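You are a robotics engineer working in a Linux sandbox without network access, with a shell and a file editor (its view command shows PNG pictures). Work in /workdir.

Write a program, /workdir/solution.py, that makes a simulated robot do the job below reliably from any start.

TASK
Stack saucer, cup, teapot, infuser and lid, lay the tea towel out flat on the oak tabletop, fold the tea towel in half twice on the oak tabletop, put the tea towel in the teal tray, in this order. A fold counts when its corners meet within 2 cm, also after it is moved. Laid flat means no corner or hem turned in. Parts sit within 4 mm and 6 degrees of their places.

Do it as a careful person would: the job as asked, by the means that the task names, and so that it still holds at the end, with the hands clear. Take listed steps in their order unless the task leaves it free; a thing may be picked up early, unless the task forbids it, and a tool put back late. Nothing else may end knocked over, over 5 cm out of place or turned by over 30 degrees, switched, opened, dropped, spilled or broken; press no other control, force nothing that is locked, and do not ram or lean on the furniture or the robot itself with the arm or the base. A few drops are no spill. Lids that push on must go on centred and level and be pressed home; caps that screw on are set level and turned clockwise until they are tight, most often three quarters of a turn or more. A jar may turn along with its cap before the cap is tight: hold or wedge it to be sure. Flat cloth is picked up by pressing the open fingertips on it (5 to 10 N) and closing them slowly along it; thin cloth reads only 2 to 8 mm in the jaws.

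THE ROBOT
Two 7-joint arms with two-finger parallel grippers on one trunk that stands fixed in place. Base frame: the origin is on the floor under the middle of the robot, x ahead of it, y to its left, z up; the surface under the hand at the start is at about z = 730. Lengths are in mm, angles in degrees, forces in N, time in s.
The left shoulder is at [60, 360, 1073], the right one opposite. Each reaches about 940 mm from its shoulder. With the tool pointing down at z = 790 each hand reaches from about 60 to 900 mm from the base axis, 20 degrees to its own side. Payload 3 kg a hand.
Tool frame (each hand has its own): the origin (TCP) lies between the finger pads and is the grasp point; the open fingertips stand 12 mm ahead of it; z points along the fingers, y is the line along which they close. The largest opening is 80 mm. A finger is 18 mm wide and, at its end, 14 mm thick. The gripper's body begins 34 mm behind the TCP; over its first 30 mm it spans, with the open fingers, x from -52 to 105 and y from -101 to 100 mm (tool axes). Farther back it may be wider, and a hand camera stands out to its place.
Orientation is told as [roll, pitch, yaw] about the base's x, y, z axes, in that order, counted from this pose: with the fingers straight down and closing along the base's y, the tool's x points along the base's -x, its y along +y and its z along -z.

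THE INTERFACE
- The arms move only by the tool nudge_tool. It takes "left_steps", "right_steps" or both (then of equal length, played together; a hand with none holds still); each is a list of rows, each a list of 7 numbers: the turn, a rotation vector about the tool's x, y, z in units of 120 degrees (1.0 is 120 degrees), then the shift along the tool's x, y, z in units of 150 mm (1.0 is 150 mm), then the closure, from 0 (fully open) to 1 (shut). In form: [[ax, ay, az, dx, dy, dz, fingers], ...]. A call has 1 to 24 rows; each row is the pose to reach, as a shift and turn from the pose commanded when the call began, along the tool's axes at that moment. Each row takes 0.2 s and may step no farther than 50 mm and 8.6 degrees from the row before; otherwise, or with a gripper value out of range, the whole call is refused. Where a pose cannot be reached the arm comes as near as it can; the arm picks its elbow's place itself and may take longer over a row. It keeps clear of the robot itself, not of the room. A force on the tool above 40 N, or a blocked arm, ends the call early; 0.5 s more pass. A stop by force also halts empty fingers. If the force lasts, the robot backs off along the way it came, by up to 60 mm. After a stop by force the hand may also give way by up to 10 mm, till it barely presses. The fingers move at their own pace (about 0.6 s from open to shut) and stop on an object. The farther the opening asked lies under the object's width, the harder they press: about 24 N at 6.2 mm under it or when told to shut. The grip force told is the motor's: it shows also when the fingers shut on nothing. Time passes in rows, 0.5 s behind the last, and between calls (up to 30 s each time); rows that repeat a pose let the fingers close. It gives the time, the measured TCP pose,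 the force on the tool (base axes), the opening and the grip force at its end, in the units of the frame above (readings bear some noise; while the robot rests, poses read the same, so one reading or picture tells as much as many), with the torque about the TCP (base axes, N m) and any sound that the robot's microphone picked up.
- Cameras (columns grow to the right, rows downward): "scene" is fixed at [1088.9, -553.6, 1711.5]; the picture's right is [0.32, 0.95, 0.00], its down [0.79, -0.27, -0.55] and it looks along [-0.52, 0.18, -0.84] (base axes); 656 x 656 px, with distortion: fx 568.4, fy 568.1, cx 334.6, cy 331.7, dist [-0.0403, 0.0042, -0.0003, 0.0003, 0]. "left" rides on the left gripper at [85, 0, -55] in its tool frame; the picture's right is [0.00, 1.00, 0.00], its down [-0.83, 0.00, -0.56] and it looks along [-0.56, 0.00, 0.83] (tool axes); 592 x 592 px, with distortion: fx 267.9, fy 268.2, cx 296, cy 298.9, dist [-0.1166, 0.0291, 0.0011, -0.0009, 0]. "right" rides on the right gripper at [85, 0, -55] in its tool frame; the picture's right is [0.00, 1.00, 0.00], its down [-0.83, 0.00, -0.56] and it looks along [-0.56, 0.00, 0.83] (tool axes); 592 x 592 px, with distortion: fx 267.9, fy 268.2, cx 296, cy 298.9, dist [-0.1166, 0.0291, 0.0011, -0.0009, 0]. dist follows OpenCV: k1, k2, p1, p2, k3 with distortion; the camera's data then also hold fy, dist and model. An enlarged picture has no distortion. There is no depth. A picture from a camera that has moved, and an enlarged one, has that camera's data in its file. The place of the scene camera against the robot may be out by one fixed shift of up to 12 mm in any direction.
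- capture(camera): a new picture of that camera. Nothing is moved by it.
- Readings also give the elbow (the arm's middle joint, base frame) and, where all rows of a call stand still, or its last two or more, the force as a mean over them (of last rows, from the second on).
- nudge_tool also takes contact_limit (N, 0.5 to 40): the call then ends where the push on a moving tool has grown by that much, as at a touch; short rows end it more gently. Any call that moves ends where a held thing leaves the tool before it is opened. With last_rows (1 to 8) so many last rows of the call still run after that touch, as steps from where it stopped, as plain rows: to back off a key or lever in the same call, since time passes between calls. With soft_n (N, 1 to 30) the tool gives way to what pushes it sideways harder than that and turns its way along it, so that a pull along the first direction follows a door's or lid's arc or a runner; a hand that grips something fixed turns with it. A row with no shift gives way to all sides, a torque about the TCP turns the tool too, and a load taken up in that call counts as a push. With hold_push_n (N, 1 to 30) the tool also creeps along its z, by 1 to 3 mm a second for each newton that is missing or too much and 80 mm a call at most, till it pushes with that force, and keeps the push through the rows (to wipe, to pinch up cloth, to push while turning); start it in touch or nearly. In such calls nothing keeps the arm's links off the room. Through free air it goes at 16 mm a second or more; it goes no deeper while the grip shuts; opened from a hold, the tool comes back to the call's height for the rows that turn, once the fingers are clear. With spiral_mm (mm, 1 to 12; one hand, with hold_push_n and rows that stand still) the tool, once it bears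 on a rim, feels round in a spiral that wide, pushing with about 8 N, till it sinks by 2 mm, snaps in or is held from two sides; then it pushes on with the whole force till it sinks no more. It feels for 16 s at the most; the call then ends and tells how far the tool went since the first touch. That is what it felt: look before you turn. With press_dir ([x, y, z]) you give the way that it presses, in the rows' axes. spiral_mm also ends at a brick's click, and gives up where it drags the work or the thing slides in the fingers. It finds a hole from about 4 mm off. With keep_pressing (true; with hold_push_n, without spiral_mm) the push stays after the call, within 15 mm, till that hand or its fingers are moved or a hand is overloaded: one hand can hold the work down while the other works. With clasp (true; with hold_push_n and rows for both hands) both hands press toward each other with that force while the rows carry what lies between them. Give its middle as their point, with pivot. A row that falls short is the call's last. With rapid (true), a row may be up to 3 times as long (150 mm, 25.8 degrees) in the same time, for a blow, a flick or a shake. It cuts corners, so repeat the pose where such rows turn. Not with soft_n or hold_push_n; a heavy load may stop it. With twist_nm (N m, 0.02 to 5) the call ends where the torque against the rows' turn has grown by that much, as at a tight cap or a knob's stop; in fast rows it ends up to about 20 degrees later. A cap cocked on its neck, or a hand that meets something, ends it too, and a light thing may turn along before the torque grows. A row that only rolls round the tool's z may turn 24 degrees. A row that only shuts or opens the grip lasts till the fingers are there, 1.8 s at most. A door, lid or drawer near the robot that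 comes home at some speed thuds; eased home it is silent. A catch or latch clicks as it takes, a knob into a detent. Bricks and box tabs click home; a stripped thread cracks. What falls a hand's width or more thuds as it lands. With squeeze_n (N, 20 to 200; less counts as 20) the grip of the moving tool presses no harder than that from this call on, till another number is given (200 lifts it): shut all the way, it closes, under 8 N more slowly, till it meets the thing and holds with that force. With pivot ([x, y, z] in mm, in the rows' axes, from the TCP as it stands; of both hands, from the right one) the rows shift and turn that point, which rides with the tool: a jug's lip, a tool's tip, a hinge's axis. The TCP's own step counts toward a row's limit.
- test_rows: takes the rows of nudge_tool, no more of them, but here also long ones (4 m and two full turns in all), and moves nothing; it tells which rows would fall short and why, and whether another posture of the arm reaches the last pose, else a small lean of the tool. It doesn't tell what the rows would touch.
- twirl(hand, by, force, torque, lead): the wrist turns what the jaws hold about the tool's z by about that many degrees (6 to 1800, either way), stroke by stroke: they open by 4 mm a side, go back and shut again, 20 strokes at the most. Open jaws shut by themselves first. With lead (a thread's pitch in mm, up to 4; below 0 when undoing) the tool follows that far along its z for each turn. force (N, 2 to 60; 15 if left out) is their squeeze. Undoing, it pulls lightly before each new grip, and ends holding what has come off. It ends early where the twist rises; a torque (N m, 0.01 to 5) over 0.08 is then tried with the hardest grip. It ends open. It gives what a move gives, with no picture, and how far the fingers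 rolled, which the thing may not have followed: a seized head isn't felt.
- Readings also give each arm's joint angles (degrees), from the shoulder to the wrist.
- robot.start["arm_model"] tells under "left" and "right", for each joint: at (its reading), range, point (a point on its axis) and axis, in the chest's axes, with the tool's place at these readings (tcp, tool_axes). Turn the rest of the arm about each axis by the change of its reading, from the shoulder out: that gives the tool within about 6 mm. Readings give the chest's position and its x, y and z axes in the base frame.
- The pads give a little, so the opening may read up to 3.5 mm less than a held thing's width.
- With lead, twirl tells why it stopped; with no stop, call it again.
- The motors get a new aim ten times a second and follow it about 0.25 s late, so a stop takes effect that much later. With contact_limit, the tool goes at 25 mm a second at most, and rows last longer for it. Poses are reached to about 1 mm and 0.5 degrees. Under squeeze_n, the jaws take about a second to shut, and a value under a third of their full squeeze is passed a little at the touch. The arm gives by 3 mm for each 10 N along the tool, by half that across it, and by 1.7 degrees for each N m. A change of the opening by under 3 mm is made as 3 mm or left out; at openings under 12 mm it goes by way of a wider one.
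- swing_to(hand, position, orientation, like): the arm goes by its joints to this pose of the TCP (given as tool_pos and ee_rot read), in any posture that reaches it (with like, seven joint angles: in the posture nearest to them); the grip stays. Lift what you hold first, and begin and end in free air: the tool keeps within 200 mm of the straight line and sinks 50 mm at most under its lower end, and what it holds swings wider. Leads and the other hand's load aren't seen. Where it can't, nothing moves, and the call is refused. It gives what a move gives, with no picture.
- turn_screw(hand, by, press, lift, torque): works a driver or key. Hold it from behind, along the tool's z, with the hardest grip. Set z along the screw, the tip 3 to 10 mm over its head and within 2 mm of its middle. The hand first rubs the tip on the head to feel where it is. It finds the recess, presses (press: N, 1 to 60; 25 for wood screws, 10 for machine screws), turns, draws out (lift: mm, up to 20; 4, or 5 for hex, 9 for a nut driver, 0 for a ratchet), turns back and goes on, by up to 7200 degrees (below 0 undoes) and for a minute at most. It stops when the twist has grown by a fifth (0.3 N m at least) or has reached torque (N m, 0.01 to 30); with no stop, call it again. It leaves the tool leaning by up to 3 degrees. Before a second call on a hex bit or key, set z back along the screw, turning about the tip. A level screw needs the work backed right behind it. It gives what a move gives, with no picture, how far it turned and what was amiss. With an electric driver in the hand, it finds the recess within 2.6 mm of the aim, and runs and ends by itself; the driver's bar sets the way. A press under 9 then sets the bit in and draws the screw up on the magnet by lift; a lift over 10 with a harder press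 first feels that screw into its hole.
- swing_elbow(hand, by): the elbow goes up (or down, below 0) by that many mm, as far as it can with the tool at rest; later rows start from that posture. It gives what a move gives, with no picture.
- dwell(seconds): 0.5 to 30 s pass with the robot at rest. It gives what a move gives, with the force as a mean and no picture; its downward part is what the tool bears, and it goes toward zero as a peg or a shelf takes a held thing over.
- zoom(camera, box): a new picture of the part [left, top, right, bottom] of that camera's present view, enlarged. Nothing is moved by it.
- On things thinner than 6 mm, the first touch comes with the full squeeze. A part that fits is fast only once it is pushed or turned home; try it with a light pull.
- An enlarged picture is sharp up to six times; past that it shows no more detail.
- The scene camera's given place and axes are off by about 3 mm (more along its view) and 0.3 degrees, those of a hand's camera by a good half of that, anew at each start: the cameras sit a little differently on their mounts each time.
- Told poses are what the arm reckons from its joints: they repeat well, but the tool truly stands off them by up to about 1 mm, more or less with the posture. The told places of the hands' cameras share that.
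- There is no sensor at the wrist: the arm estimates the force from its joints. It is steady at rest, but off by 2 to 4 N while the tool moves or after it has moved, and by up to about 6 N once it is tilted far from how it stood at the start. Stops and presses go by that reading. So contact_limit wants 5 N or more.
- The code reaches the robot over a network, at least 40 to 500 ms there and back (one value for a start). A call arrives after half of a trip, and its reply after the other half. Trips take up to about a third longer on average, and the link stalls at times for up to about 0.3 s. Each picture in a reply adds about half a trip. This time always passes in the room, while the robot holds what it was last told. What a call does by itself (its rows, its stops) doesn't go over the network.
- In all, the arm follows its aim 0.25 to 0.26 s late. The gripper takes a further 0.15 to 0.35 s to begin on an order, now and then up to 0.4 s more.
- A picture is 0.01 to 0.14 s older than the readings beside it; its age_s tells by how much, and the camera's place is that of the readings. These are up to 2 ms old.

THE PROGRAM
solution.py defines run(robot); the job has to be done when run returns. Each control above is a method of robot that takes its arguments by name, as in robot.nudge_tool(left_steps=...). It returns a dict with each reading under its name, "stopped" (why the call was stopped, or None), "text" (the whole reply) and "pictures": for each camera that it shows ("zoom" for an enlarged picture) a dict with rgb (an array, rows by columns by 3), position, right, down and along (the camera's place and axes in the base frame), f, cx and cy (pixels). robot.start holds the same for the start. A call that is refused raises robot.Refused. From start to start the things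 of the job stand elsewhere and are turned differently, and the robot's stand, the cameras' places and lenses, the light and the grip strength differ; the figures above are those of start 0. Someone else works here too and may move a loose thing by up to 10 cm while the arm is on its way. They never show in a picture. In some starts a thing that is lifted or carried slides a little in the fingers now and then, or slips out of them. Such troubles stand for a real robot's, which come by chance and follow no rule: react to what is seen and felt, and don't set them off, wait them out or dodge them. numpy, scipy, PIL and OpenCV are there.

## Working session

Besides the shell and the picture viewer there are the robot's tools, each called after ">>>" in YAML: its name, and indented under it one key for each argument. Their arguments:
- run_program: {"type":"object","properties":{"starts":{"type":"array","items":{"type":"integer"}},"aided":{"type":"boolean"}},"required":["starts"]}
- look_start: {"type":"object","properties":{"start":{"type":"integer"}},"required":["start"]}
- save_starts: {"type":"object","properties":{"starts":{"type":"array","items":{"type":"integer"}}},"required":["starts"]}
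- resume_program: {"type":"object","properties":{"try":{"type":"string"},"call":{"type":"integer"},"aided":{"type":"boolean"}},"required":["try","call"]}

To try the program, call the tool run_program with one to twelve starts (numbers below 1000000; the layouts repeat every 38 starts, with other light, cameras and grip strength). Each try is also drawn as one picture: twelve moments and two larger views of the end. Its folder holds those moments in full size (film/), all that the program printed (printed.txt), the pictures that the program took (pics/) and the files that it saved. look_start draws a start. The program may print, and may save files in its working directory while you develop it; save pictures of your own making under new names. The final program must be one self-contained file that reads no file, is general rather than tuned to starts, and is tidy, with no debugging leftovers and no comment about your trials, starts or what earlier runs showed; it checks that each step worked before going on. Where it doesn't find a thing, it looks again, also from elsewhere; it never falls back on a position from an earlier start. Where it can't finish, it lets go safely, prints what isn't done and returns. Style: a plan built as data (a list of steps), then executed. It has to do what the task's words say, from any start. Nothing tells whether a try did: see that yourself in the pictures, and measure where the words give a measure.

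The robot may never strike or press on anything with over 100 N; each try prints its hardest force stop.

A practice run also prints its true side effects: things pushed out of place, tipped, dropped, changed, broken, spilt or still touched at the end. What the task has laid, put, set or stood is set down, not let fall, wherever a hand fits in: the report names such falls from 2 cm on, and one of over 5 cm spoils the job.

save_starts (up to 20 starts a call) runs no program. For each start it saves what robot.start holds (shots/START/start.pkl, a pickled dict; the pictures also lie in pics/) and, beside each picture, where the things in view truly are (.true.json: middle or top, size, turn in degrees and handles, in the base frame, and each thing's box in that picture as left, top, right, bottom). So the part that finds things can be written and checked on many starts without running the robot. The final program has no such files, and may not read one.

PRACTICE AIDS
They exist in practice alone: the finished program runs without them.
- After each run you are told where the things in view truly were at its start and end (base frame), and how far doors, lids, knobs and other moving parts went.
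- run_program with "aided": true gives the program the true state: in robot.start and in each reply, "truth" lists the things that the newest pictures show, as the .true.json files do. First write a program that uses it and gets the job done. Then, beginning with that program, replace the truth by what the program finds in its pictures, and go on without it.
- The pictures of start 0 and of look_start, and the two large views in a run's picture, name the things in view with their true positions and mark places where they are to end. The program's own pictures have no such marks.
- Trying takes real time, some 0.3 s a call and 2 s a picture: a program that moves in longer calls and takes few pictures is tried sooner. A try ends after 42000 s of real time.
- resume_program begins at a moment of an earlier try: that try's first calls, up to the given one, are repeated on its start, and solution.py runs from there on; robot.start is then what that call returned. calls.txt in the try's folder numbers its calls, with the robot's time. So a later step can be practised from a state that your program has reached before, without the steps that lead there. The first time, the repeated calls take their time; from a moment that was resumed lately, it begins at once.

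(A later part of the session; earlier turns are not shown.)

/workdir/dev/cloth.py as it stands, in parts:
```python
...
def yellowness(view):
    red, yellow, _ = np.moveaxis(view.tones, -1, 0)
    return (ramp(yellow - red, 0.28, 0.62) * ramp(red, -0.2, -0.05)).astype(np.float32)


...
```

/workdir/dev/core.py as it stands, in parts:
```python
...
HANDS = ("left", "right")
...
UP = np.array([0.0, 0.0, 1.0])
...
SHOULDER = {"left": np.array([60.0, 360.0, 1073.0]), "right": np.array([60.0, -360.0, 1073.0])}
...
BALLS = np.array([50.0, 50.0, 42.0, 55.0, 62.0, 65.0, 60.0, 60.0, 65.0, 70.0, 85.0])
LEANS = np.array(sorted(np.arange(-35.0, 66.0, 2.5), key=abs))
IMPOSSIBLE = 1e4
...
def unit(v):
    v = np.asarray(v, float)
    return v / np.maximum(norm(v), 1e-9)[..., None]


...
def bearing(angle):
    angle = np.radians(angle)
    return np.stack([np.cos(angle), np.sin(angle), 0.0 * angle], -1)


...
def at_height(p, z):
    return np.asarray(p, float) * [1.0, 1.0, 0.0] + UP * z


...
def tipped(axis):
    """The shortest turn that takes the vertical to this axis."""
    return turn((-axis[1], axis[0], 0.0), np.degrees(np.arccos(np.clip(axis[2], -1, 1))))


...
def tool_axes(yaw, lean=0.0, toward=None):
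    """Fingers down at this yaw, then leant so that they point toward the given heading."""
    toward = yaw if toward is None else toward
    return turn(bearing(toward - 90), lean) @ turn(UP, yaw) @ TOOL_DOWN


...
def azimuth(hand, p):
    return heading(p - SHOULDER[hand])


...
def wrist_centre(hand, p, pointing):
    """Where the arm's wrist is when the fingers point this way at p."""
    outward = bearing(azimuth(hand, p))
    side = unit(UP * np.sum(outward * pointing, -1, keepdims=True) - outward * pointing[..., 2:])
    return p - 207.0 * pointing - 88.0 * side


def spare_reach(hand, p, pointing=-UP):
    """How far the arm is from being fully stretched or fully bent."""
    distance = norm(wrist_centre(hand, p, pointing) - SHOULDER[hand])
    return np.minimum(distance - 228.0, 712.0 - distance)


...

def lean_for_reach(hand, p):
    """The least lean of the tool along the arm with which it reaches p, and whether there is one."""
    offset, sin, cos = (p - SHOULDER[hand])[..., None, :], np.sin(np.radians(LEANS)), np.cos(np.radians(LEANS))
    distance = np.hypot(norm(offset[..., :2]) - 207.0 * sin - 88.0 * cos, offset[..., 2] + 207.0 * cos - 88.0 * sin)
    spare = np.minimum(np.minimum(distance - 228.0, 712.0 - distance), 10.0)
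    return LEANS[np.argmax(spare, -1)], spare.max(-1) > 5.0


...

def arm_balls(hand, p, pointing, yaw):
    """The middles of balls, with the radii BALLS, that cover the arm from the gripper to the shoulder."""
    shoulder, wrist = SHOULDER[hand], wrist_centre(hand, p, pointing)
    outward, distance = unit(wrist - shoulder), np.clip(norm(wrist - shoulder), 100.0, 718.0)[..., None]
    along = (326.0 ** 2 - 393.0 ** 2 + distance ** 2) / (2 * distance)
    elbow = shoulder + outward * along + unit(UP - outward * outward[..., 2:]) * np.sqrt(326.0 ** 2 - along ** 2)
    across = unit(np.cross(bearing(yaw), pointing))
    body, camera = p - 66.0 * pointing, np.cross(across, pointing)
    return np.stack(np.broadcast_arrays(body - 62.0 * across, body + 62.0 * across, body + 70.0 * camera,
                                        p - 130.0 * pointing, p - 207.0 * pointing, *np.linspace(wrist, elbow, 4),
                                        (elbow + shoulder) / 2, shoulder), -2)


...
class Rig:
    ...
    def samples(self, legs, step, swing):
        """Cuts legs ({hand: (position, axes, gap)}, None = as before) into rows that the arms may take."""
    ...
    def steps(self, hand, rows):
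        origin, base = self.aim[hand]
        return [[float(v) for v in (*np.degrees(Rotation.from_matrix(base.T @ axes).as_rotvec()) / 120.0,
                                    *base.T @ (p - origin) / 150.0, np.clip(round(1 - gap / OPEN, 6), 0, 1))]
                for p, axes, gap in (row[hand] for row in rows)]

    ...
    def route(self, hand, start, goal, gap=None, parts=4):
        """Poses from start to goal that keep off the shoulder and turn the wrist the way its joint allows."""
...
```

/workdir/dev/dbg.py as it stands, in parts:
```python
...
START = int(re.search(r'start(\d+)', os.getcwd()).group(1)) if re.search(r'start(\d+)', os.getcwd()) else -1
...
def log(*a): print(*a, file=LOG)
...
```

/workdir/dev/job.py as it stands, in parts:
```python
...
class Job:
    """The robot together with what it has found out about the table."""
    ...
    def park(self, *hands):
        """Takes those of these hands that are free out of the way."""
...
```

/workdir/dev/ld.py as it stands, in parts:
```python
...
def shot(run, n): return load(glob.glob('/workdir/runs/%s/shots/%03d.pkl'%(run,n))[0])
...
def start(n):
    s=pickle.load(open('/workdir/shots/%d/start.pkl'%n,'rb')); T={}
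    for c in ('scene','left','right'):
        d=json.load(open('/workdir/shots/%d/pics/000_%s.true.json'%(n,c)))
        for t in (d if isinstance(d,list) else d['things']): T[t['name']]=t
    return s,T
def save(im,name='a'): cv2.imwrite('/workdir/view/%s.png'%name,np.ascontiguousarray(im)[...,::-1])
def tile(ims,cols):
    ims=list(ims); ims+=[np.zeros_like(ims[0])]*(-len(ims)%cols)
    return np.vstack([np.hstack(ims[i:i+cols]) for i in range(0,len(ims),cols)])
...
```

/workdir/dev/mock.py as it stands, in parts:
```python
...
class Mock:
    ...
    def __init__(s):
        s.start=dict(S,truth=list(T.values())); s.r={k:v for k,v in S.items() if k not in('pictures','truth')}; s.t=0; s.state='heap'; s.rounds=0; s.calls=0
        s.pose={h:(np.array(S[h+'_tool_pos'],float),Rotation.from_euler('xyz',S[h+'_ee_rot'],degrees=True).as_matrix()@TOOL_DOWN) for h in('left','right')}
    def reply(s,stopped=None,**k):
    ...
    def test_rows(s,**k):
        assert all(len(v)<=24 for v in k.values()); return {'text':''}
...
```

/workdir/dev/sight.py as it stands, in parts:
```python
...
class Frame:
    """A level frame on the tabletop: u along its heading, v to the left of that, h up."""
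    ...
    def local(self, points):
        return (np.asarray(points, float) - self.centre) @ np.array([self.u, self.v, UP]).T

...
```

```bash
cd /workdir/runs; cat 038_start7/log.txt | cut -c1-230 | head -90
```

```text
#1 nudge_tool L[10] [285.0, 628.0, 1090.1] [-0.2, 0.1, 50.3] F[1.0, 0.5, -1.0] w79.9/0 t=2.9 real=10 
#3 nudge_tool R[9] [662.3, -44.1, 1082.5] [0.1, 17.1, -40.1] F[2.2, -0.1, 0.0] w79.9/0 t=5.5 real=8 
#4 capture right real=4 
   > TRUE[[-138,-12,1],[-163,-99,1],[-133,-78,68],[-64,124,1]] 0.25 outline(24% sure 1.00)
   > STATE 0 5.50
   > flat [-98.9, -6.9, 0.0] 36.14 [175.1, 138.2] [25.6, 32.9, 25.6, 17.0] 60.28 TRUE[[-138,-12,1],[-163,-99,1],[-133,-78,68],[-64,124,1]] 0.25
   > reach 0 30.10 ((l [-53.0, 94.0] 45.00 0.08) (r [-159.1, -80.2] 70.64 0.08))
#6 nudge_tool L[20] [607.6, 93.8, 804.0] [0.0, 0.1, 45.1] F[0.8, 2.1, -0.5] w40.6/0 R[20] [501.9, -80.4, 803.9] [0.1, 0.1, 70.5] F[1.6, -1.0, -2.1] w39.6/0 t=11.5 real=27 
#7 nudge_tool L[2] [608.2, 93.6, 752.3] [0.0, 0.1, 45.1] F[1.0, 1.0, 0.6] w40.6/0 R[2] [501.8, -80.1, 751.8] [0.1, 0.1, 70.5] F[-0.3, -1.9, -1.1] w39.6/0 t=12.5 real=18 
#8 nudge_tool L[13] [609.7, 93.3, 744.2] [-0.4, -0.2, 45.2] F[0.08, 0.8, 6.59] w2.6/33 R[13] [503.1, -80.1, 748.0] [-0.2, -0.5, 70.6] F[1.16, -0.66, 6.82] w7.3/13 t=22.8 real=222 
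#9 nudge_tool L[1] [607.9, 94.2, 747.9] [-0.1, -0.1, 45.2] F[0.1, 1.4, -1.1] w2.6/33 R[1] [502.4, -80.6, 751.8] [0.2, -0.1, 70.6] F[0.9, -1.2, 0.5] w5.3/7 t=23.6 real=18 
   > pinch (2.60 5.30) TRUE[[-164,-5,2],[-176,-96,26],[-154,-73,9],[-55,115,1]] 0.21
   > choose hang the towel by its  35.59 33.10 ((l [53.0, 52.0, 105.0] 31) (r [166.0, -372.0, 105.0] 117))
#11 nudge_tool L[14] [463.9, -135.9, 1016.5] [0.6, 0.3, 31.5] F[-0.1, 1.8, -1.1] w2.6/33 R[14] [517.6, -332.6, 1018.5] [0.4, 0.0, 117.1] F[-1.2, -1.8, -2.7] w5.0/6 t=27.5 real=72 
   > convey TRUE[[-203,-317,244],[-144,-356,292],[-146,-324,275],[-194,-117,264]] 0.17
#12 nudge_tool L[14] [440.1, -45.4, 1017.3] [0.4, 0.3, 31.7] F[1.2, -2.2, -1.0] w2.6/33 R[14] [541.0, -422.1, 1018.2] [0.4, 0.0, 116.9] F[0.0, 1.8, -0.7] w4.6/4 t=32.3 real=62 STOP stopped in row 11 (left hand): the force on the t
   > stretch 389.98 TRUE[[-146,-326,98],[-121,-445,292],[-227,-210,116],[-211,-35,258]] 0.26
#13 nudge_tool L[1] [441.5, -52.1, 1019.6] [-0.1, -0.1, 31.8] F[0.7, -0.9, -1.3] w2.6/33 R[1] [540.7, -418.1, 1020.4] [-0.1, 0.0, 117.4] F[-1.1, 0.0, -2.3] w4.3/4 t=33.2 real=12 
   > convey TRUE[[-135,-330,96],[-121,-442,294],[-231,-207,108],[-210,-42,260]] 0.25
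   > air plain span 379 [[290,8,-193],[402,-6,4],[146,-51,-181],[-7,11,-29]] [227, 319, 225, 339]
#14 zoom scene real=4 
#15 nudge_tool L[10] [441.0, -52.1, 1020.1] [-0.1, -0.1, 31.8] F[1.57, -1.36, -2.35] w2.6/34 R[10] [540.4, -417.7, 1020.4] [0.2, 0.2, 117.4] F[-0.01, 0.94, -2.58] w4.3/4 t=36.3 real=43 
   > air V span 379 [[287,3,-197],[401,-6,3],[144,-78,-180],[-7,12,-29]] [230, 324, 232, 339]
#16 zoom scene real=4 
#17 nudge_tool L[14] [720.9, 23.7, 835.7] [-0.2, -0.1, 31.8] F[-0.9, -2.6, -1.6] w2.6/33 R[14] [820.4, -343.8, 834.3] [0.3, 0.1, 117.4] F[0.0, 0.2, 0.2] w4.3/4 t=40.0 real=42 
   > convey TRUE[[16,-270,5],[159,-367,108],[-51,-150,1],[70,34,76]] 0.38
#18 nudge_tool R[1] [821.0, -345.0, 834.8] [0.2, 0.1, 117.3] F[2.2, -0.5, -2.75] w49.8/0 t=41.5 real=15 
#19 nudge_tool R[3] [820.6, -344.8, 924.8] [0.3, 0.2, 117.4] F[-1.0, -0.2, -1.1] w49.8/0 t=42.7 real=11 
#21 nudge_tool R[13] [541.3, -145.1, 991.6] [0.3, 16.9, -159.7] F[1.0, -2.9, -1.3] w79.9/0 t=46.3 real=30 
#22 capture right real=4 
   > tips [-55.6, -121.5, 0.0] (([40.0, -235.0] 89) ([103.0, -273.0] 69) ([116.0, -279.0] 111) ([198.0, -313.0] 64) ([171.0, -180.0] 71) ([170.0, -163.0] 122) ([81.0, 67.0] 94) ([-73.0, -113.0] 96)) TRUE[[31,-236,12],[185,-305,20]
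#23 test_rows  real=6  right hand would fall short: row 1 (row 1: the arm would meet the other arm; short by 124.0 mm and 89.0 degrees; another posture of the arm reaches the last pose)
   > reach 1 78.01 ((r [-44.4, -122.5] 33.80 0.08))
#25 nudge_tool R[21] [616.8, -123.7, 802.9] [-0.4, 0.2, 34.0] F[0.6, -1.1, -0.9] w39.9/0 t=52.0 real=49 
#26 nudge_tool R[2] [616.3, -123.2, 751.5] [-0.4, 0.1, 34.1] F[0.4, -0.3, 0.8] w39.9/0 t=53.1 real=13 
#27 nudge_tool R[13] [617.5, -123.7, 744.0] [-0.1, -0.1, 34.0] F[-0.84, 1.01, 6.14] w2.3/29 t=58.5 real=57 
#28 nudge_tool R[1] [615.6, -123.5, 747.0] [-0.1, 0.2, 34.0] F[0.5, -1.2, -3.3] w2.3/29 t=59.4 real=10 
   > pinch (2.30) TRUE[[33,-235,10],[185,-306,19],[-64,-136,4],[70,34,75]] 0.43
   > choose spread the towel 17.94 62.00 ((l [-380.0, 95.0, 28.0] 36) (r [-380.0, -139.0, 28.0] 69))
#30 nudge_tool L[12] [685.9, 79.9, 1155.1] [0.2, 0.1, 36.5] F[0.6, 0.4, -2.6] w2.6/32 R[12] [685.6, -124.0, 1150.5] [0.2, 0.5, 69.2] F[1.8, -1.6, -2.1] w2.3/28 t=62.8 real=32 
   > convey TRUE[[3,94,64],[55,-163,91],[17,-145,408],[32,93,396]] 0.14
#31 nudge_tool L[5] [685.7, 98.2, 1154.3] [0.1, 0.1, 36.5] F[-0.4, -1.1, -0.3] w2.6/33 R[5] [685.0, -140.3, 1150.0] [0.2, 0.4, 69.1] F[1.7, 0.2, 0.0] w2.3/29 t=64.6 real=20 STOP stopped in row 3 (left hand): the force on the tool 
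   > stretch 238.54 TRUE[[31,94,64],[16,-156,88],[16,-161,407],[33,106,395]] 0.1
#32 nudge_tool L[1] [686.0, 93.2, 1155.5] [0.2, 0.1, 37.1] F[0.3, 2.7, -1.1] w2.6/33 R[1] [686.8, -137.2, 1156.1] [-0.2, 0.1, 69.0] F[1.3, -1.2, -0.1] w2.3/28 t=65.5 real=7 
   > convey TRUE[[47,86,65],[31,-165,95],[18,-158,413],[32,105,396]] 0.11
   > air plain span 230 [[7,21,-360],[258,5,-330],[251,-7,-12],[-11,7,-29]] [253, 318, 263, 331]
#33 zoom scene real=3 
#34 nudge_tool L[10] [685.9, 92.7, 1156.2] [-0.2, -0.4, 37.1] F[1.0, 1.09, -2.1] w2.6/33 R[10] [685.8, -137.5, 1156.7] [0.0, -0.2, 69.1] F[0.87, -1.44, -1.44] w2.3/28 t=68.9 real=32 
   > air V span 230 [[4,18,-361],[252,24,-331],[250,-7,-12],[-11,8,-29]] [249, 320, 263, 332]
#35 nudge_tool L[16] [685.7, 92.9, 1155.1] [-0.1, -0.2, 37.0] F[0.82, 1.22, -1.24] w2.6/33 R[16] [686.5, -136.8, 1155.3] [0.0, -0.2, 69.2] F[-0.41, -1.54, -1.22] w2.3/29 t=74.0 real=60 
   > air H span 230 [[-7,30,-359],[228,102,-323],[250,-8,-12],[-12,7,-29]] [249, 331, 263, 330]
#36 zoom scene real=4 
#37 nudge_tool L[21] [319.9, 92.7, 812.7] [-0.3, -0.2, 37.1] F[2.0, 1.2, 0.2] w2.6/33 R[21] [320.6, -138.4, 812.7] [-0.1, -0.3, 69.2] F[1.5, -2.8, 0.6] w2.3/28 t=79.3 real=66 
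#38 nudge_tool L[3] [282.0, 93.0, 757.5] [-0.4, -0.2, 37.1] F[2.0, -0.2, -0.4] w2.6/33 R[3] [282.5, -138.9, 757.7] [-0.1, -0.4, 69.2] F[0.6, -1.4, -0.3] w2.3/29 t=80.5 real=13 
   > convey TRUE[[-45,111,3],[-56,-163,1],[-386,-159,15],[-371,105,-1]] 0.88
#39 nudge_tool R[1] [282.7, -139.0, 757.8] [-0.1, -0.4, 69.1] F[0.8, -1.51, -0.26] w49.8/0 t=82.0 real=20 
#40 nudge_tool R[3] [283.5, -138.6, 847.1] [-0.1, -0.4, 69.1] F[-1.5, -2.1, -3.2] w49.8/0 t=84.0 real=30 
#42 nudge_tool R[9] [544.9, 35.2, 1052.9] [0.0, 17.0, 60.2] F[0.6, -2.9, -3.5] w79.9/0 t=87.5 real=33 
#43 capture right real=5 
   > laid outline(65% sure 1.00) TRUE[[-47,107,3],[-76,-167,1],[-329,-62,-146],[-372,107,-1]] 0.77
   > reach 0 10.41 ((r [-77.8, -28.4] 0.00 10.00))
#45 nudge_tool R[9] [584.4, -29.1, 806.0] [0.0, -10.4, 0.1] F[0.0, -2.9, 1.2] w79.9/0 t=90.4 real=27 
#46 nudge_tool R[2] [584.9, -28.3, 753.5] [-0.1, -10.3, 0.2] F[1.8, -1.7, -0.4] w79.9/0 t=91.6 real=18 
#47 nudge_tool R[5] [585.2, -28.7, 745.2] [-0.1, -10.3, 0.1] F[1.38, -2.45, 0.24] w79.9/0 t=93.3 real=26 
#48 nudge_tool L[1] [282.5, 93.2, 757.5] [-0.4, -0.2, 37.1] F[2.11, -0.23, -0.25] w50.5/0 t=95.0 real=20 
#49 nudge_tool L[3] [281.7, 93.1, 847.2] [-0.5, -0.2, 37.1] F[1.6, 1.0, -1.7] w50.5/0 t=96.2 real=16 
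#50 nudge_tool L[17] [283.2, 627.6, 1088.8] [-0.2, 0.0, 50.2] F[1.3, 0.0, -1.5] w79.9/0 t=100.3 real=53 
#51 nudge_tool R[16] [760.3, -21.8, 745.2] [-0.1, -10.3, 0.1] F[-2.1, -3.1, 5.1] w79.9/0 t=104.1 real=42 
#52 nudge_tool R[1] [760.3, -21.8, 745.2] [-0.1, -10.3, 0.1] F[-2.05, -3.03, 4.96] w79.9/0 t=105.0 real=6 
#53 nudge_tool R[3] [759.6, -23.2, 831.2] [-0.1, -10.3, 0.2] F[0.2, -1.8, -2.0] w79.9/0 t=106.2 real=8 
#55 nudge_tool R[9] [643.0, -47.3, 1080.0] [0.4, 17.1, -19.7] F[3.1, 0.2, -2.5] w79.9/0 t=109.0 real=9 
#56 capture right real=2 
   > TRUE[[123,113,3],[98,-161,1],[-285,-131,1],[-271,140,1]] 0.99 outline(102% sure 1.00)
   > STATE 1 109.00
   > flat [-84.4, -11.0, 0.0] -4.71 [398.0, 273.1] [7.9, 3.1, 9.5, 4.5] 6.78 TRUE[[123,113,3],[98,-161,1],[-285,-131,1],[-271,140,1]] 0.99
```

```bash
cd /workdir/runs; for s in 6 12 26 19; do echo == $s; grep -n -B12 -A3 "was not seen\|> laid" 038_start$s/log.txt | grep -v "^[0-9]*-#.*nudge" | cut -c1-250 | head -24; done; cd ..; python - <<'E'
exec(open('/workdir/dev/ld.py').read())
for n in (0,4,32,1,3,26,7,2,10,9,12):
    t=start(n)[1]['oak tabletop']; b=start(n)[1].get('basket'); tb=Frame(np.array(t.get('top',t.get('centre')),float),t['yaw']+90)
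    print(n,tb.centre,tb.angle,None if b is None else tb.local(np.array(b.get('top',b.get('centre')))).round(), start(n)[0]['pictures']['scene']['position'])
E
```

```text
== 6
115-   > air V span 274 [[281,25,-227],[281,-29,-46],[-12,-10,-24],[-2,1,-237]] [189, 295, 213, 285]
117-   > air H span 274 [[277,31,-225],[285,-29,-43],[-11,-10,-24],[-3,6,-237]] [192, 298, 213, 282]
118-#74 zoom scene real=3 
121-   > convey TRUE[[-224,-182,7],[-413,-172,-14],[-390,137,3],[-193,123,13]] 0.55
125-#81 capture right real=3 
126:   > FAILED the towel was not seen
128-   > choose set the towel down 2.00 67.82 ((l [-160.0, -20.0, 35.0] -149))
== 12
215-   > stretch 268.15 TRUE[[37,93,337],[25,-176,402],[71,-88,133],[28,106,245]] 0.14
217-   > convey TRUE[[30,93,333],[23,-175,404],[74,-62,117],[14,106,240]] 0.13
218-   > air plain span 261 [[17,5,-90],[284,-1,-19],[171,48,-306],[3,-11,-183]] [276, 312, 216, 95]
221-   > convey TRUE[[-335,88,-54],[-379,-175,-1],[-84,-70,1],[-223,91,2]] 0.53
225-#158 capture left real=1 
226:   > FAILED the towel was not seen
228-   > choose set the towel down 3.89 65.97 ((r [-160.0, -20.0, 35.0] 98))
== 26
190-   > stretch 199.03 TRUE[[103,-114,76],[95,52,110],[118,27,376],[111,-159,393]] 0.1
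192-   > convey TRUE[[106,-122,72],[99,55,109],[123,24,375],[111,-157,394]] 0.1
193-   > air plain span 193 [[172,-7,-351],[-4,-14,-314],[26,9,-48],[207,-2,-29]] [180, 268, 182, 323]
196-   > convey TRUE[[44,-145,1],[0,85,17],[-277,25,3],[-302,-160,4]] 0.72
200-#145 capture right real=2 
201:   > laid outline(71% sure 1.00) TRUE[[43,-147,1],[1,85,17],[-278,27,1],[-301,-133,-55]] 0.72
202-   > reach 0 0.56 ((r [24.3, -39.5] 0.00 0.08))
== 19
41-   > stretch 245.03 TRUE[[69,150,132],[-10,-68,93],[11,-150,395],[15,104,351]] 0.1
43-   > convey TRUE[[60,153,127],[17,-79,80],[13,-148,399],[21,105,349]] 0.09
44-   > air plain span 238 [[-49,34,-298],[182,-8,-345],[251,-12,-26],[-1,-4,-76]] [240, 326, 258, 230]
45-#32 zoom scene real=3 
48-   > convey TRUE[[-117,149,27],[-83,-83,1],[-401,-154,13],[-381,83,-42]] 0.71
52-#39 capture right real=3 
53:   > laid outline(39% sure 1.00) TRUE[[-117,119,6],[-210,-135,1],[-385,56,-220],[-375,126,-47]] 0.51
54-   > reach 0 7.90 ((r [-175.3, 8.5] -180.00 0.08))
0 [ 561. -400.  730.] 0.0 [ -68. -301.    4.] [1088.9 -553.6 1711.5]
4 [ 611. -400.  730.] 0.0 [-121. -295.    4.] [1111.2 -795.2 1640.1]
32 [ 511. -350.  730.] 0.0 [ -95. -302.    4.] [1020.4 -657.2 1689.9]
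1 [711. -50. 730.] 0.0 [ -68. -303.    4.] [1415.2  207.4 1494.9]
3 [611. -50. 730.] 0.0 [ -74. -295.    4.] [1251.1 -302.8 1574.1]
26 [511. -50. 730.] 0.0 [ -75. -301.    4.] [1297.6  122.6 1403.2]
7 [661.   0. 730.] 0.0 [ -39. -304.    4.] [ 861.7 -833.9 1402.6]
2 [644.  78. 730.] 45.0 [ -97. -293.    4.] [1312.9  428.6 1507.4]
10 [644. 149. 730.] 45.0 [ -40. -294.    4.] [1385.4  483.5 1402.5]
9 [680.  43. 730.] 45.0 [ -93. -298.    4.] [ 471.5  757.6 1589.7]
12 [680. 114. 730.] 45.0 [-101. -295.    4.] [1410.1  167.8 1540.2]
```

```bash
cd /workdir; cat dev/ld.py; sed -n 1,128p dev/sight.py
```

```text
import sys, pickle, glob, json, os
_src=''.join(open('/workdir/dev/%s.py'%m).read() for m in ('core','sight','tea','job','stack','cloth','towel') if os.path.exists('/workdir/dev/%s.py'%m))
def note(*a): pass
exec(compile(_src,'lib','exec'))
def load(f):
    d=pickle.load(open(f,'rb')); pic=dict(d['pic'], rgb=cv2.imread(f[:-3]+'png')[...,::-1].copy())
    v=View(pic, d['reading'].get(d['camera']+'_width'))
    if d.get('cast') is not None: v.tones-=d['cast']
    return v, d
def shot(run, n): return load(glob.glob('/workdir/runs/%s/shots/%03d.pkl'%(run,n))[0])
def sample(view, P):
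    v,seen=view.sample(view.rgb,P); return (v*np.where(seen,1,0.4)[...,None]).astype(np.uint8)
def start(n):
    s=pickle.load(open('/workdir/shots/%d/start.pkl'%n,'rb')); T={}
    for c in ('scene','left','right'):
        d=json.load(open('/workdir/shots/%d/pics/000_%s.true.json'%(n,c)))
        for t in (d if isinstance(d,list) else d['things']): T[t['name']]=t
    return s,T
def save(im,name='a'): cv2.imwrite('/workdir/view/%s.png'%name,np.ascontiguousarray(im)[...,::-1])
def tile(ims,cols):
    ims=list(ims); ims+=[np.zeros_like(ims[0])]*(-len(ims)%cols)
    return np.vstack([np.hstack(ims[i:i+cols]) for i in range(0,len(ims),cols)])
def r1(v): return np.round(np.asarray(v, float), 1).tolist()
def overlay(v,part,pl,size=300):
    c=v.project(pl.at(part.height*0.6)); half=v.focal[0]/norm(pl.at(part.height*0.6)-v.origin)*(part.radius*1.25+12); k=size/2/half
    im=cv2.warpAffine(v.rgb,np.array([[k,0,size/2-k*c[0]],[0,k,size/2-k*c[1]]]),(size,size),flags=cv2.INTER_CUBIC)
    S=spokes(pl.axis,48)
    for r,h,w,wt,lo,hi in part.rims:
        P=pl.at(h)+S*r; s=v.origin-P; e=np.degrees(np.arctan2(s@pl.axis,(s*S).sum(-1)))
        for p in (v.project(P)[(e>lo)&(e<hi)]-c)*k+size/2: cv2.circle(im,(int(p[0]*8),int(p[1]*8)),6,(255,0,0),-1,cv2.LINE_AA,3)
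    return im
NAMES=dict(saucer='blue-rimmed saucer',cup='wide teacup',teapot='little teapot',infuser='tea infuser',lid='teapot lid')
def true_placing(T,part):
    t=T[NAMES[part.name]]; c=np.array(t['centre'],float)
    if part is CUP: c-=14*bearing(t['yaw'])
    return Placing(c-UP*part.height/2,UP,t['yaw'])


# ---------------------------------------------------------------- table and tray

TABLE_HALF = (286.0, 420.0)
TRAY_HALF = (125.0, 91.0)
TRAY_RIM = 35.0
TRAY_FLOOR = 4.0
TEA_TRAY_HALF = (175.0, 120.0)
TEA_TRAY_RIM = 14.0
OAK = np.array([0.25, 0.38])


class Frame:
    """A level frame on the tabletop: u along its heading, v to the left of that, h up."""

    def __init__(self, centre, angle):
        self.centre, self.angle = at_height(centre, TABLE_Z), float(angle)
        self.u, self.v = bearing(angle), bearing(angle + 90)

    def at(self, u, v, h=0.0):
        u, v, h = (np.asarray(x, float)[..., None] for x in (u, v, h))
        return self.centre + u * self.u + v * self.v + h * UP

    def local(self, points):
        return (np.asarray(points, float) - self.centre) @ np.array([self.u, self.v, UP]).T

    def outside(self, half, points):
        """How far points lie outside a rectangle of these half sizes round the frame's centre."""
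        return (np.abs(self.local(points)[..., :2]) - half).max(-1)

    def grid(self, half_u, half_v, step, h=0.0):
        u, v = (np.arange(-round(half / step), round(half / step) + 1) * step for half in (half_u, half_v))
        return self.at(*np.meshgrid(u, v, indexing="ij"), h)


def tealness(view):
    return ramp(-view.tones[..., 0], 0.2, 0.4) * ramp(view.tones[..., 1], -0.3, -0.15)


def woodness(view):
    return ramp(view.tones[..., 0] + view.tones[..., 1], 0.3, 0.52) * ramp(view.tones[..., 2], 3.6, 4.0)


def brownness(view):
    red, yellow, _ = np.moveaxis(view.tones, -1, 0)
    return ramp(red - 0.6 * yellow, 0.02, 0.1)


def colour_cast(view, table):
    """How far the tones of the tabletop in a picture lie from those of oak in white light."""
    tones, seen = view.sample(view.tones, table.grid(TABLE_HALF[0] - 30.0, 190.0, 8.0))
    tones = tones[seen & (tones[..., 0] > 0.0) & (np.abs(tones[..., 1] - 0.42) < 0.25), :2]
    return np.array([*(np.median(tones, 0) - OAK), 0.0], np.float32) if len(tones) > 200 else None


def pooled(views, images, points):
    """The mean of the images at these points over the views that show them, and how many do."""
    samples = [view.sample(image, points) for view, image in zip(views, images)]
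    count = sum(seen.astype(float) for _, seen in samples)
    return sum(values * seen for values, seen in samples) / np.maximum(count, 1), count


def outline_contrast(views, images, frame, half, band, sides, h=0.0):
    """How much more the images hold just inside these sides of a rectangle than just outside."""
    along, depth = np.linspace(-0.85, 0.85, 40)[:, None], np.linspace(0.1, 1.0, 4)[None] * band
    contrasts = []
    for axis, sign in sides:
        offsets = np.array([half[axis] - depth, half[axis] + depth]) * sign
        places = (offsets, along * half[1]) if axis == 0 else (along * half[0], offsets)
        values, count = pooled(views, images, frame.at(*np.broadcast_arrays(*places), h))
        contrasts.append(np.mean((values[0] - values[1]) * (count.min(0) > 0)))
    return np.array(contrasts)


def fit_rectangle(score, frame, reach):
    """Climbs from a frame to the nearby one with the best score."""
    def moved(x):
        return Frame(frame.at(x[0], x[1]), frame.angle + x[2] / 4)
    simplex = np.vstack([np.zeros(3), np.eye(3) * reach])
    best = optimize.minimize(lambda x: -score(moved(x)), np.zeros(3), method="Nelder-Mead",
                             options=dict(initial_simplex=simplex, xatol=0.2, fatol=1e-3))
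    return moved(best.x)


def best_rectangle(views, images, around, angles, half, band, span, h=0.0):
    """Searches near a point for the rectangle that the images fill and that they end at."""
    step = band / 3
    u, v = (np.abs(np.arange(-round((x + band) / step), round((x + band) / step) + 1)) * step - x for x in half)
    outside = np.maximum(u[:, None], v[None])
    kernel = (np.where(outside > 0, -1.0, np.where(outside > -band, 1.0, 0.05))).astype(np.float32)
    found = []
    for angle in angles:
        points = Frame(around, angle).grid(half[0] + span, half[1] + span, step, h)
        values, count = pooled(views, images, points)
        scores = cv2.filter2D(((values - 0.5) * (count > 0)).astype(np.float32), -1, kernel,
                              borderType=cv2.BORDER_CONSTANT)
        peak = np.unravel_index(np.argmax(scores), scores.shape)
        found.append((scores[peak], Frame(points[peak], angle)))
    return max(found, key=lambda pair: pair[0])[1]


def find_table(views):
    """The tabletop's frame, with u pointing away from the robot; None if its edges don't show."""
    images = [np.maximum(woodness(view), tealness(view)).astype(np.float32) for view in views]
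    frame = best_rectangle(views, images, (600.0, 0.0, 0.0), np.arange(-75.0, 76.0, 3.0), TABLE_HALF, 30.0, 550.0)
    sides = [(0, -1), (1, -1), (1, 1)]
    for band in (25.0, 10.0):
        frame = fit_rectangle(lambda f: outline_contrast(views, images, f, TABLE_HALF, band, sides) @ [2, 1, 1],
                              frame, band / 2)
    near, right, left = outline_contrast(views, images, frame, TABLE_HALF, 25.0, sides)
    return frame if near > 0.3 and max(right, left) > 0.3 else None


def find_tray(views, table, likeness, half, rim):
    """The frame of a tray's rim, with u along its length and away from the robot; None if it doesn't show."""
    images = [likeness(view).astype(np.float32) for view in views]
    points = table.grid(*TABLE_HALF, 8.0, rim / 2)
    amount = ndimage.uniform_filter(pooled(views, images, points)[0], int(half[1] / 4.5), mode="constant")
    if amount.max() < 0.3:
        return None
    middle = points[np.unravel_index(np.argmax(amount), amount.shape)]
    frame = best_rectangle(views, images, middle, table.angle + np.arange(-90.0, 90.0, 5.0), half, 18.0, 110.0, rim)
    sides = [(0, -1), (0, 1), (1, -1), (1, 1)]
    for band in (12.0, 4.0):
        frame = fit_rectangle(lambda f: outline_contrast(views, images, f, half, band, sides, rim).sum(),
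                              frame, band / 2)
    return frame if np.sort(outline_contrast(views, images, frame, half, 12.0, sides, rim))[1] > 0.2 else None
```

```bash
cd /workdir; python - <<'E'
exec(open('/workdir/dev/ld.py').read())
ims=[]
for r,n in (('038_start6',81),('038_start12',158)):
    v,d=shot(r,n); ims+=[cv2.resize(v.rgb,(400,400)),cv2.resize(np.repeat((yellowness(v)*255).astype(np.uint8)[...,None],3,-1),(400,400))]; print(d['cast'], d['reading'][d['camera']+'_tool_pos'])
save(tile(ims,4))
E
```

```text
[0.06759503 0.05186593 0.        ] [450.9, 1.6, 1052.3]
[0.0541383  0.11356013 0.        ] [620.3, 53.6, 1050.7]
```

View /workdir/view/a.png

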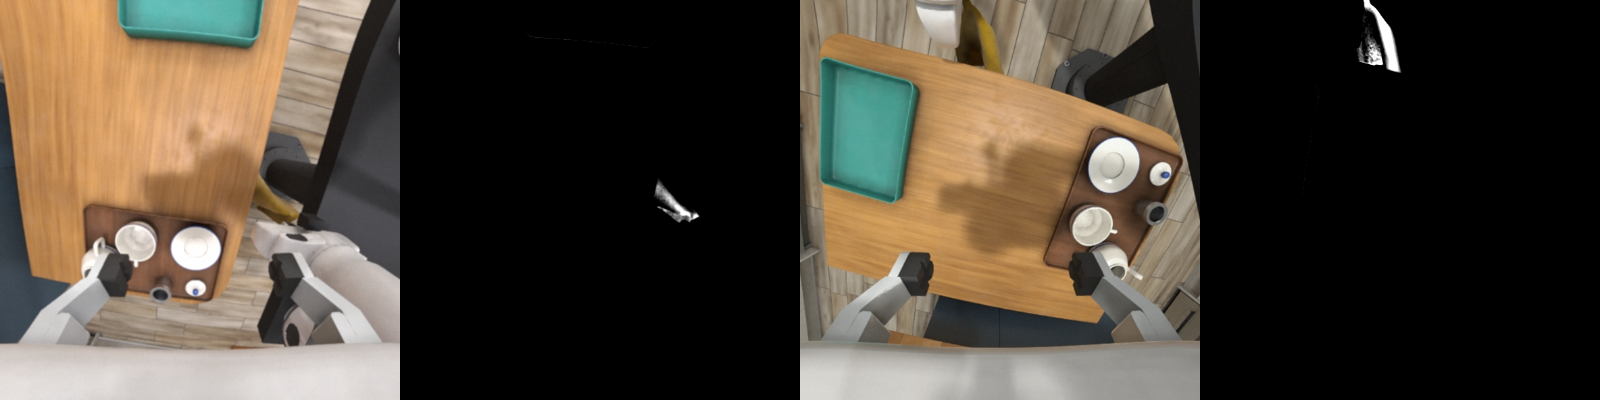

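```bash
cd /workdir; cp dev/core.py old/core1.py; cp dev/cloth.py old/cloth2.py; cp dev/towel.py old/towel3.py; grep -n "lean_for_reach\|leant_for_reach\|wrist_centre" dev/stack.py dev/job.py dev/tea.py
python - <<'E'
import re
s=open('/workdir/dev/core.py').read()
s=s.replace('''    outward = bearing(azimuth(hand, p))
    side = unit(UP * np.sum(outward * pointing, -1, keepdims=True) - outward * pointing[..., 2:])
    return p - 207.0 * pointing - 88.0 * side
''','''    forearm = unit(bearing(azimuth(hand, p - 207.0 * pointing)) - 0.3 * UP)
    return p - 207.0 * pointing - 88.0 * unit(forearm - pointing * np.sum(forearm * pointing, -1, keepdims=True))
''')
a=s.index('def lean_for_reach'); b=s.index('def arm_balls')
s=s[:a]+'''def pointing_for_reach(hand, p, aside=0.0):
    """The way the tool points at p with the least lean along the arm, and whether it reaches at all."""
    p, leans = p[..., None, :], np.radians(LEANS)[:, None]
    pointings = unit(bearing(azimuth(hand, p)) * np.sin(leans) - UP * np.cos(leans) + (aside * np.ones(3))[..., None, :])
    spare = np.minimum(spare_reach(hand, p, pointings), 10.0)
    return np.take_along_axis(pointings, np.argmax(spare, -1)[..., None, None], -2)[..., 0, :], spare.max(-1) > 5.0


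def leant_for_reach(hand, p, yaw, aside=0.0):
    return tipped(-pointing_for_reach(hand, p, aside)[0]) @ tool_axes(yaw)


'''+s[b:]
s=s.replace("np.arange(-35.0, 66.0, 2.5)","np.arange(-36.0, 66.0, 4.0)")
open('/workdir/dev/core.py','w').write(s)
E
cat > dev/e21.py <<'E'
def beside(tip, toward, back, up, lean): return tip - bearing(toward) * back + UP * up, tool_axes(toward, lean)
def run(robot):
    job = Job(robot); rig = job.rig; job.park(*HANDS); hand = HANDS[START % 2]; s = 1 if hand == 'right' else -1
    for r, az in ((350, 5), (450, 20), (550, 32), (650, 40), (750, 55)):
        for z in (950, 1030, 1110):
            out = []
            for beta in (30, 50, 70, 90, 110):
                tip = at_height(SHOULDER[hand] + bearing(s * az) * r, z); y = s * (az + beta)
                looks = [beside(tip, y + s * t, 205, 80, 85) for t in (22, 0, -22)]
                poses = rig.route(hand, rig.aim[hand], looks[0]) + looks[1:] + [beside(tip, y, 170, -30, 120), beside(tip, y, 20, -40, 125), beside(tip, y, 0, 20, 125), beside(tip, y, 60, 40, 60), (tip - bearing(y) * 150 + UP * 40, leant_for_reach(hand, tip - bearing(y) * 150 + UP * 40, y))]
                rows = rig.samples([{hand: p} for p in poses], np.inf, np.inf)
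                rep = robot.test_rows(**{hand + '_steps': rig.steps(hand, rows)})
                t = rep.get(hand + ' hand would fall short')
                out.append('ok' if not t else re.sub(r' at its end.*?;| \(1 is.*?\)|; (another|no clear).*|row | and| mm| degrees|the arm would meet the| ', '', str(t))[:34])
            log('>', hand, r, z, ' | '.join(out))
E
dev/b.sh e21
```

```text
(no output)
```

>>> run_program:
  starts: [6,3]
  aided: true

```text
start 6: the program ran to its end; ended at 12 s after 76 calls; force stops 0; side effects: none; picture: runs/039_start6/film.png
truly, at the start (base frame, mm): blue-rimmed saucer middle [434.0, 172.0, 741.0], turned -89.0 degrees; wide teacup middle [569.0, 175.0, 759.0], turned 91.0 degrees; little teapot middle [655.0, 253.0, 770.0], turned -89.0 degrees; tea infuser middle [501.0, 297.0, 758.0], turned -89.0 degrees; teapot lid middle [414.0, 295.0, 748.0], turned -89.0 degrees; tea towel middle [521.0, -57.0, 752.0], its own corners [[472.0, -55.0, 740.0], [448.0, -132.0, 733.0], [526.0, -87.0, 789.0], [573.0, 68.0, 731.0]], 25% lying open; oak tabletop top [611.0, -50.0, 730.0], turned -90.0 degrees; basket top [524.0, -345.0, 734.0], turned -85.0 degrees; wooden tea tray middle [538.0, 223.0, 737.0], turned -89.0 degrees; teal tray middle [524.0, -345.0, 747.0], turned -85.0 degrees; pepper mill middle [1000.0, 460.0, 960.0], turned 0.0 degrees
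truly, at the end (base frame, mm): blue-rimmed saucer middle [434.0, 172.0, 741.0], turned -89.0 degrees; wide teacup middle [569.0, 175.0, 759.0], turned 91.0 degrees; little teapot middle [655.0, 253.0, 770.0], turned -89.0 degrees; tea infuser middle [501.0, 297.0, 758.0], turned -89.0 degrees; teapot lid middle [414.0, 295.0, 748.0], turned -89.0 degrees; tea towel middle [521.0, -57.0, 752.0], its own corners [[472.0, -55.0, 740.0], [448.0, -132.0, 733.0], [526.0, -87.0, 789.0], [573.0, 68.0, 731.0]], 25% lying open; oak tabletop top [611.0, -50.0, 730.0], turned -90.0 degrees; basket top [524.0, -345.0, 734.0], turned -85.0 degrees

start 3: the program ran to its end; ended at 17 s after 76 calls; force stops 0; side effects: none; picture: runs/039_start3/film.png
truly, at the start (base frame, mm): blue-rimmed saucer middle [435.0, 180.0, 741.0], turned -90.0 degrees; wide teacup middle [570.0, 180.0, 759.0], turned 90.0 degrees; little teapot middle [658.0, 257.0, 770.0], turned -90.0 degrees; tea infuser middle [505.0, 303.0, 758.0], turned -90.0 degrees; teapot lid middle [418.0, 303.0, 748.0], turned -90.0 degrees; tea towel middle [617.0, -49.0, 748.0], its own corners [[552.0, -31.0, 731.0], [529.0, -118.0, 742.0], [539.0, -50.0, 770.0], [708.0, 47.0, 731.0]], 29% lying open; oak tabletop top [611.0, -50.0, 730.0], turned -90.0 degrees; basket top [537.0, -345.0, 734.0], turned -93.0 degrees; teal tray middle [537.0, -345.0, 747.0], turned -93.0 degrees; wooden tea tray middle [540.0, 228.0, 737.0], turned -90.0 degrees
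truly, at the end (base frame, mm): blue-rimmed saucer middle [435.0, 180.0, 741.0], turned -90.0 degrees; wide teacup middle [570.0, 180.0, 759.0], turned 90.0 degrees; little teapot middle [658.0, 257.0, 770.0], turned -90.0 degrees; tea infuser middle [505.0, 303.0, 758.0], turned -90.0 degrees; teapot lid middle [418.0, 303.0, 748.0], turned -90.0 degrees; tea towel middle [617.0, -49.0, 748.0], its own corners [[552.0, -31.0, 731.0], [529.0, -118.0, 742.0], [539.0, -50.0, 770.0], [708.0, 47.0, 731.0]], 29% lying open; oak tabletop top [611.0, -50.0, 730.0], turned -90.0 degrees; basket top [537.0, -345.0, 734.0], turned -93.0 degrees
```

```bash
cd /workdir/runs; cat 039_start6/log.txt 039_start3/log.txt | grep '^>'
```

```text
> left 350 950 5,6,7,8,9,10,11(5:joint4shortby30. | 6,7(6:joint4shortby39.012.0 | ok | ok | 4,5(4:robot'sbody;shortby8.027.0
> left 350 1030 5,6,7,8,9,10,11(5:robot'sbody;shor | 6,7(6:robot'sbody;shortby26.07.0 | ok | ok | 4,5(4:robot'sbody;shortby10.036.0
> left 350 1110 6,7,8,9,10,11(6:robot'sbody;shortb | 7,8,9,10(7:robot'sbody;shortby112. | ok | ok | 4,5(4:thearmisstretched;shortby18.
> left 450 950 5,6,7(5:joint4shortby22.06.0 | 6,7(6:joint4shortby25.07.0 | ok | 4,5(4:joint7shortby29.072.0 | 4,5(4:thearmisstretched;shortby44.
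> left 450 1030 5,6,7,8,9(5:joint4shortby15.04.0 | 6,7(6:joint4shortby24.07.0 | ok | 4,5(4:joint7shortby35.086.0 | 4,5(4:thearmisstretched;shortby53.
> left 450 1110 6,7,8,9,10(6:joint4shortby77.024.0 | 6,7(6:joint4shortby7.02.0 | ok | 4,5(4:thearmisstretched;shortby44. | 4,5(4:thearmisstretched;shortby58.
> left 550 950 6,7,11(6:robot'sbody;shortby38.011 | ok | ok | 4,5(4:thearmisstretched;shortby72. | 4,5,6,7,8,9,10,11(4:thearmisstretc
> left 550 1030 7,8,9(7:robot'sbody;shortby134.045 | ok | ok | 4,5(4:thearmisstretched;shortby92. | 4,5,6,7,8,9,10,11(4:thearmisstretc
> left 550 1110 ok | ok | ok | 4,5(4:thearmisstretched;shortby98. | 4,5,6,7,8,9,10,11(4:thearmisstretc
> left 650 950 ok | ok | 4,5(4:thearmisstretched;shortby97. | 4,5(4:thearmisstretched;shortby144 | 4,5,6,7,8,9,10,11(4:thearmisstretc
> left 650 1030 ok | ok | 4,5(4:thearmisstretched;shortby104 | 4,5(4:thearmisstretched;shortby150 | 4,5,6,7,8,9,10,11(4:thearmisstretc
> left 650 1110 ok | ok | 4,5(4:thearmisstretched;shortby139 | 4,5(4:thearmisstretched;shortby160 | 4,5,6,7,8,9,10,11(4:thearmisstretc
> left 750 950 ok | ok | 4,5(4:thearmisstretched;shortby202 | 4,5,6,7,8,9,10,11(4:thearmisstretc | 4,5,6,7,8,9,10,11(4:thearmisstretc
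> left 750 1030 ok | ok | 4,5(4:thearmisstretched;shortby211 | 4,5,6,7,8,9,10,11(4:thearmisstretc | 4,5,6,7,8,9,10,11(4:thearmisstretc
> left 750 1110 ok | ok | 4,5(4:thearmisstretched;shortby225 | 4,5,6,7,8,9,10,11(4:thearmisstretc | 4,5,6,7,8,9,10,11(4:thearmisstretc
> right 350 950 5,6,7,8,9,10,11(5:robot'sbody;shor | 6,7(6:joint4shortby33.010.0 | ok | ok | 4,5(4:robot'sbody;shortby8.027.0
> right 350 1030 5,6,7,8,9,10,11(5:robot'sbody;shor | 6,7(6:robot'sbody;shortby26.07.0 | ok | ok | 4,5(4:robot'sbody;shortby10.036.0
> right 350 1110 6,7,8,9,10,11(6:robot'sbody;shortb | 7,8,9,10(7:robot'sbody;shortby110. | ok | ok | 4,5(4:thearmisstretched;shortby18.
> right 450 950 5,6,7(5:joint4shortby21.06.0 | 6,7(6:joint4shortby25.07.0 | ok | 4,5(4:joint7shortby29.072.0 | 4,5(4:thearmisstretched;shortby44.
> right 450 1030 5,6,7,8,9(5:joint4shortby15.04.0 | 6,7(6:joint4shortby24.07.0 | ok | 4,5(4:joint7shortby35.086.0 | 4,5(4:thearmisstretched;shortby53.
> right 450 1110 6,7,8,9,10(6:joint4shortby76.024.0 | 6,7(6:joint4shortby7.02.0 | ok | 4,5(4:thearmisstretched;shortby44. | 4,5(4:thearmisstretched;shortby59.
> right 550 950 6,7,11(6:robot'sbody;shortby39.012 | ok | ok | 4,5(4:thearmisstretched;shortby72. | 4,5,6,7,8,9,10,11(4:thearmisstretc
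> right 550 1030 7,8,9(7:robot'sbody;shortby134.045 | ok | ok | 4,5(4:thearmisstretched;shortby91. | 4,5,6,7,8,9,10,11(4:thearmisstretc
> right 550 1110 ok | ok | ok | 4,5(4:thearmisstretched;shortby98. | 4,5,6,7,8,9,10,11(4:thearmisstretc
> right 650 950 ok | ok | 4,5(4:thearmisstretched;shortby97. | 4,5(4:thearmisstretched;shortby144 | 4,5,6,7,8,9,10,11(4:thearmisstretc
> right 650 1030 ok | ok | 4,5(4:thearmisstretched;shortby104 | 4,5(4:thearmisstretched;shortby150 | 4,5,6,7,8,9,10,11(4:thearmisstretc
> right 650 1110 ok | ok | 4,5(4:thearmisstretched;shortby138 | 4,5(4:thearmisstretched;shortby160 | 4,5,6,7,8,9,10,11(4:thearmisstretc
> right 750 950 ok | ok | 4,5(4:thearmisstretched;shortby203 | 4,5,6,7,8,9,10,11(4:thearmisstretc | 4,5,6,7,8,9,10,11(4:thearmisstretc
> right 750 1030 ok | ok | 4,5(4:thearmisstretched;shortby211 | 4,5,6,7,8,9,10,11(4:thearmisstretc | 4,5,6,7,8,9,10,11(4:thearmisstretc
> right 750 1110 ok | ok | 4,5(4:thearmisstretched;shortby225 | 4,5,6,7,8,9,10,11(4:thearmisstretc | 4,5,6,7,8,9,10,11(4:thearmisstretc
```

```bash
cd /workdir/runs; python - <<'E'
import glob,re
for f in sorted(glob.glob('038_*/log.txt')):
    L=open(f).read().split('\n'); out=[]
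    for i,l in enumerate(L):
        if l.startswith('   > pinch'):
            out.append('P'+' '.join(re.findall(r'w([\d.]+/\d+)',L[i-1])))
        if 'left the tool' in l: out.append('LOST'+l.split('STOP')[1][18:24]+' '.join(re.findall(r'w([\d.]+/\d+)',l)))
    print(f[4:-8],' | '.join(out))
E
```

```text
start1 P1.5/34 5.4/22 | LOST (left6.9/0 | P2.7/30 3.6/34 | P2.4/34 3.6/9 | P1.8/34 3.6/34
start10 LOST (left5.7/2 5.9/0 | P3.0/42 2.0/41 | LOST(left 12.1/0 12.0/1 | P3.5/5 1.3/41 | P1.7/30 0.0/29 | P2.7/41 3.0/16 | P2.0/41 4.0/41 | P4.7/18 2.3/41
start12 P7.8/12 3.5/34 | P2.2/34 6.4/5 | P2.4/33 2.4/34 | P2.6/34 | LOST(right11.4/1 11.5/2 | P1.9/34 3.5/34 | P1.9/34 7.0/5 | P2.2/34
start13 P2.4/30 2.2/16 | P0.0/28 | P0.0/19 | LOST(right13.6/0 11.6/6 | P2.2/39 3.2/39 | P2.2/39 4.8/39 | P6.4/7 2.0/39 | P2.4/39 | P1.8/39 2.8/39
start17 P8.5/37 5.0/8 | LOST(left 0.0/0 5.0/8 | P3.8/38 4.2/38 | P2.5/16 3.2/38 | P2.0/38 | P6.8/32 3.8/38 | P0.0/18 0.0/29
start19 P2.4/26 7.6/21 | P2.4/24 | P0.0/12 2.4/26 | P2.4/26 2.4/26 | P1.6/26 | LOST (left7.2/0 6.4/1 | P3.2/11 2.4/23 | P5.6/3 2.8/26
start2 P1.9/25 3.5/25 | P0.0/18 3.6/14 | P2.4/24 11.3/23 | P5.6/3 2.3/24 | P2.5/25 | P2.5/24 0.0/16
start26 LOST(right11.6/0 11.9/2 | P0.0/32 3.5/7 | P2.9/42 2.9/42 | LOST (left7.0/1 7.0/0 | P3.8/40 2.3/34 | P2.3/42 3.5/42 | P2.0/42 4.1/7 | P2.3/41
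start3 LOST(right9.4/0 11.2/2 | P2.5/23 4.0/23 | P0.0/18 | P0.0/19 | P2.5/23 2.2/23 | P2.5/23 2.2/23
start6 P0.0/34 3.2/44 | P2.8/44 1.4/44 | P2.3/44 2.5/44 | P2.3/44 | P2.0/44 2.8/44 | P4.0/44 0.0/34
start7 P2.6/33 5.3/7 | P2.3/29
start9 LOST (left6.7/1 9.6/11 | P2.2/22 3.3/26 | P2.2/26 2.2/23 | P2.2/26 | P2.2/26 2.6/26 | P3.3/26 2.2/26 | P2.2/26 3.3/26
```

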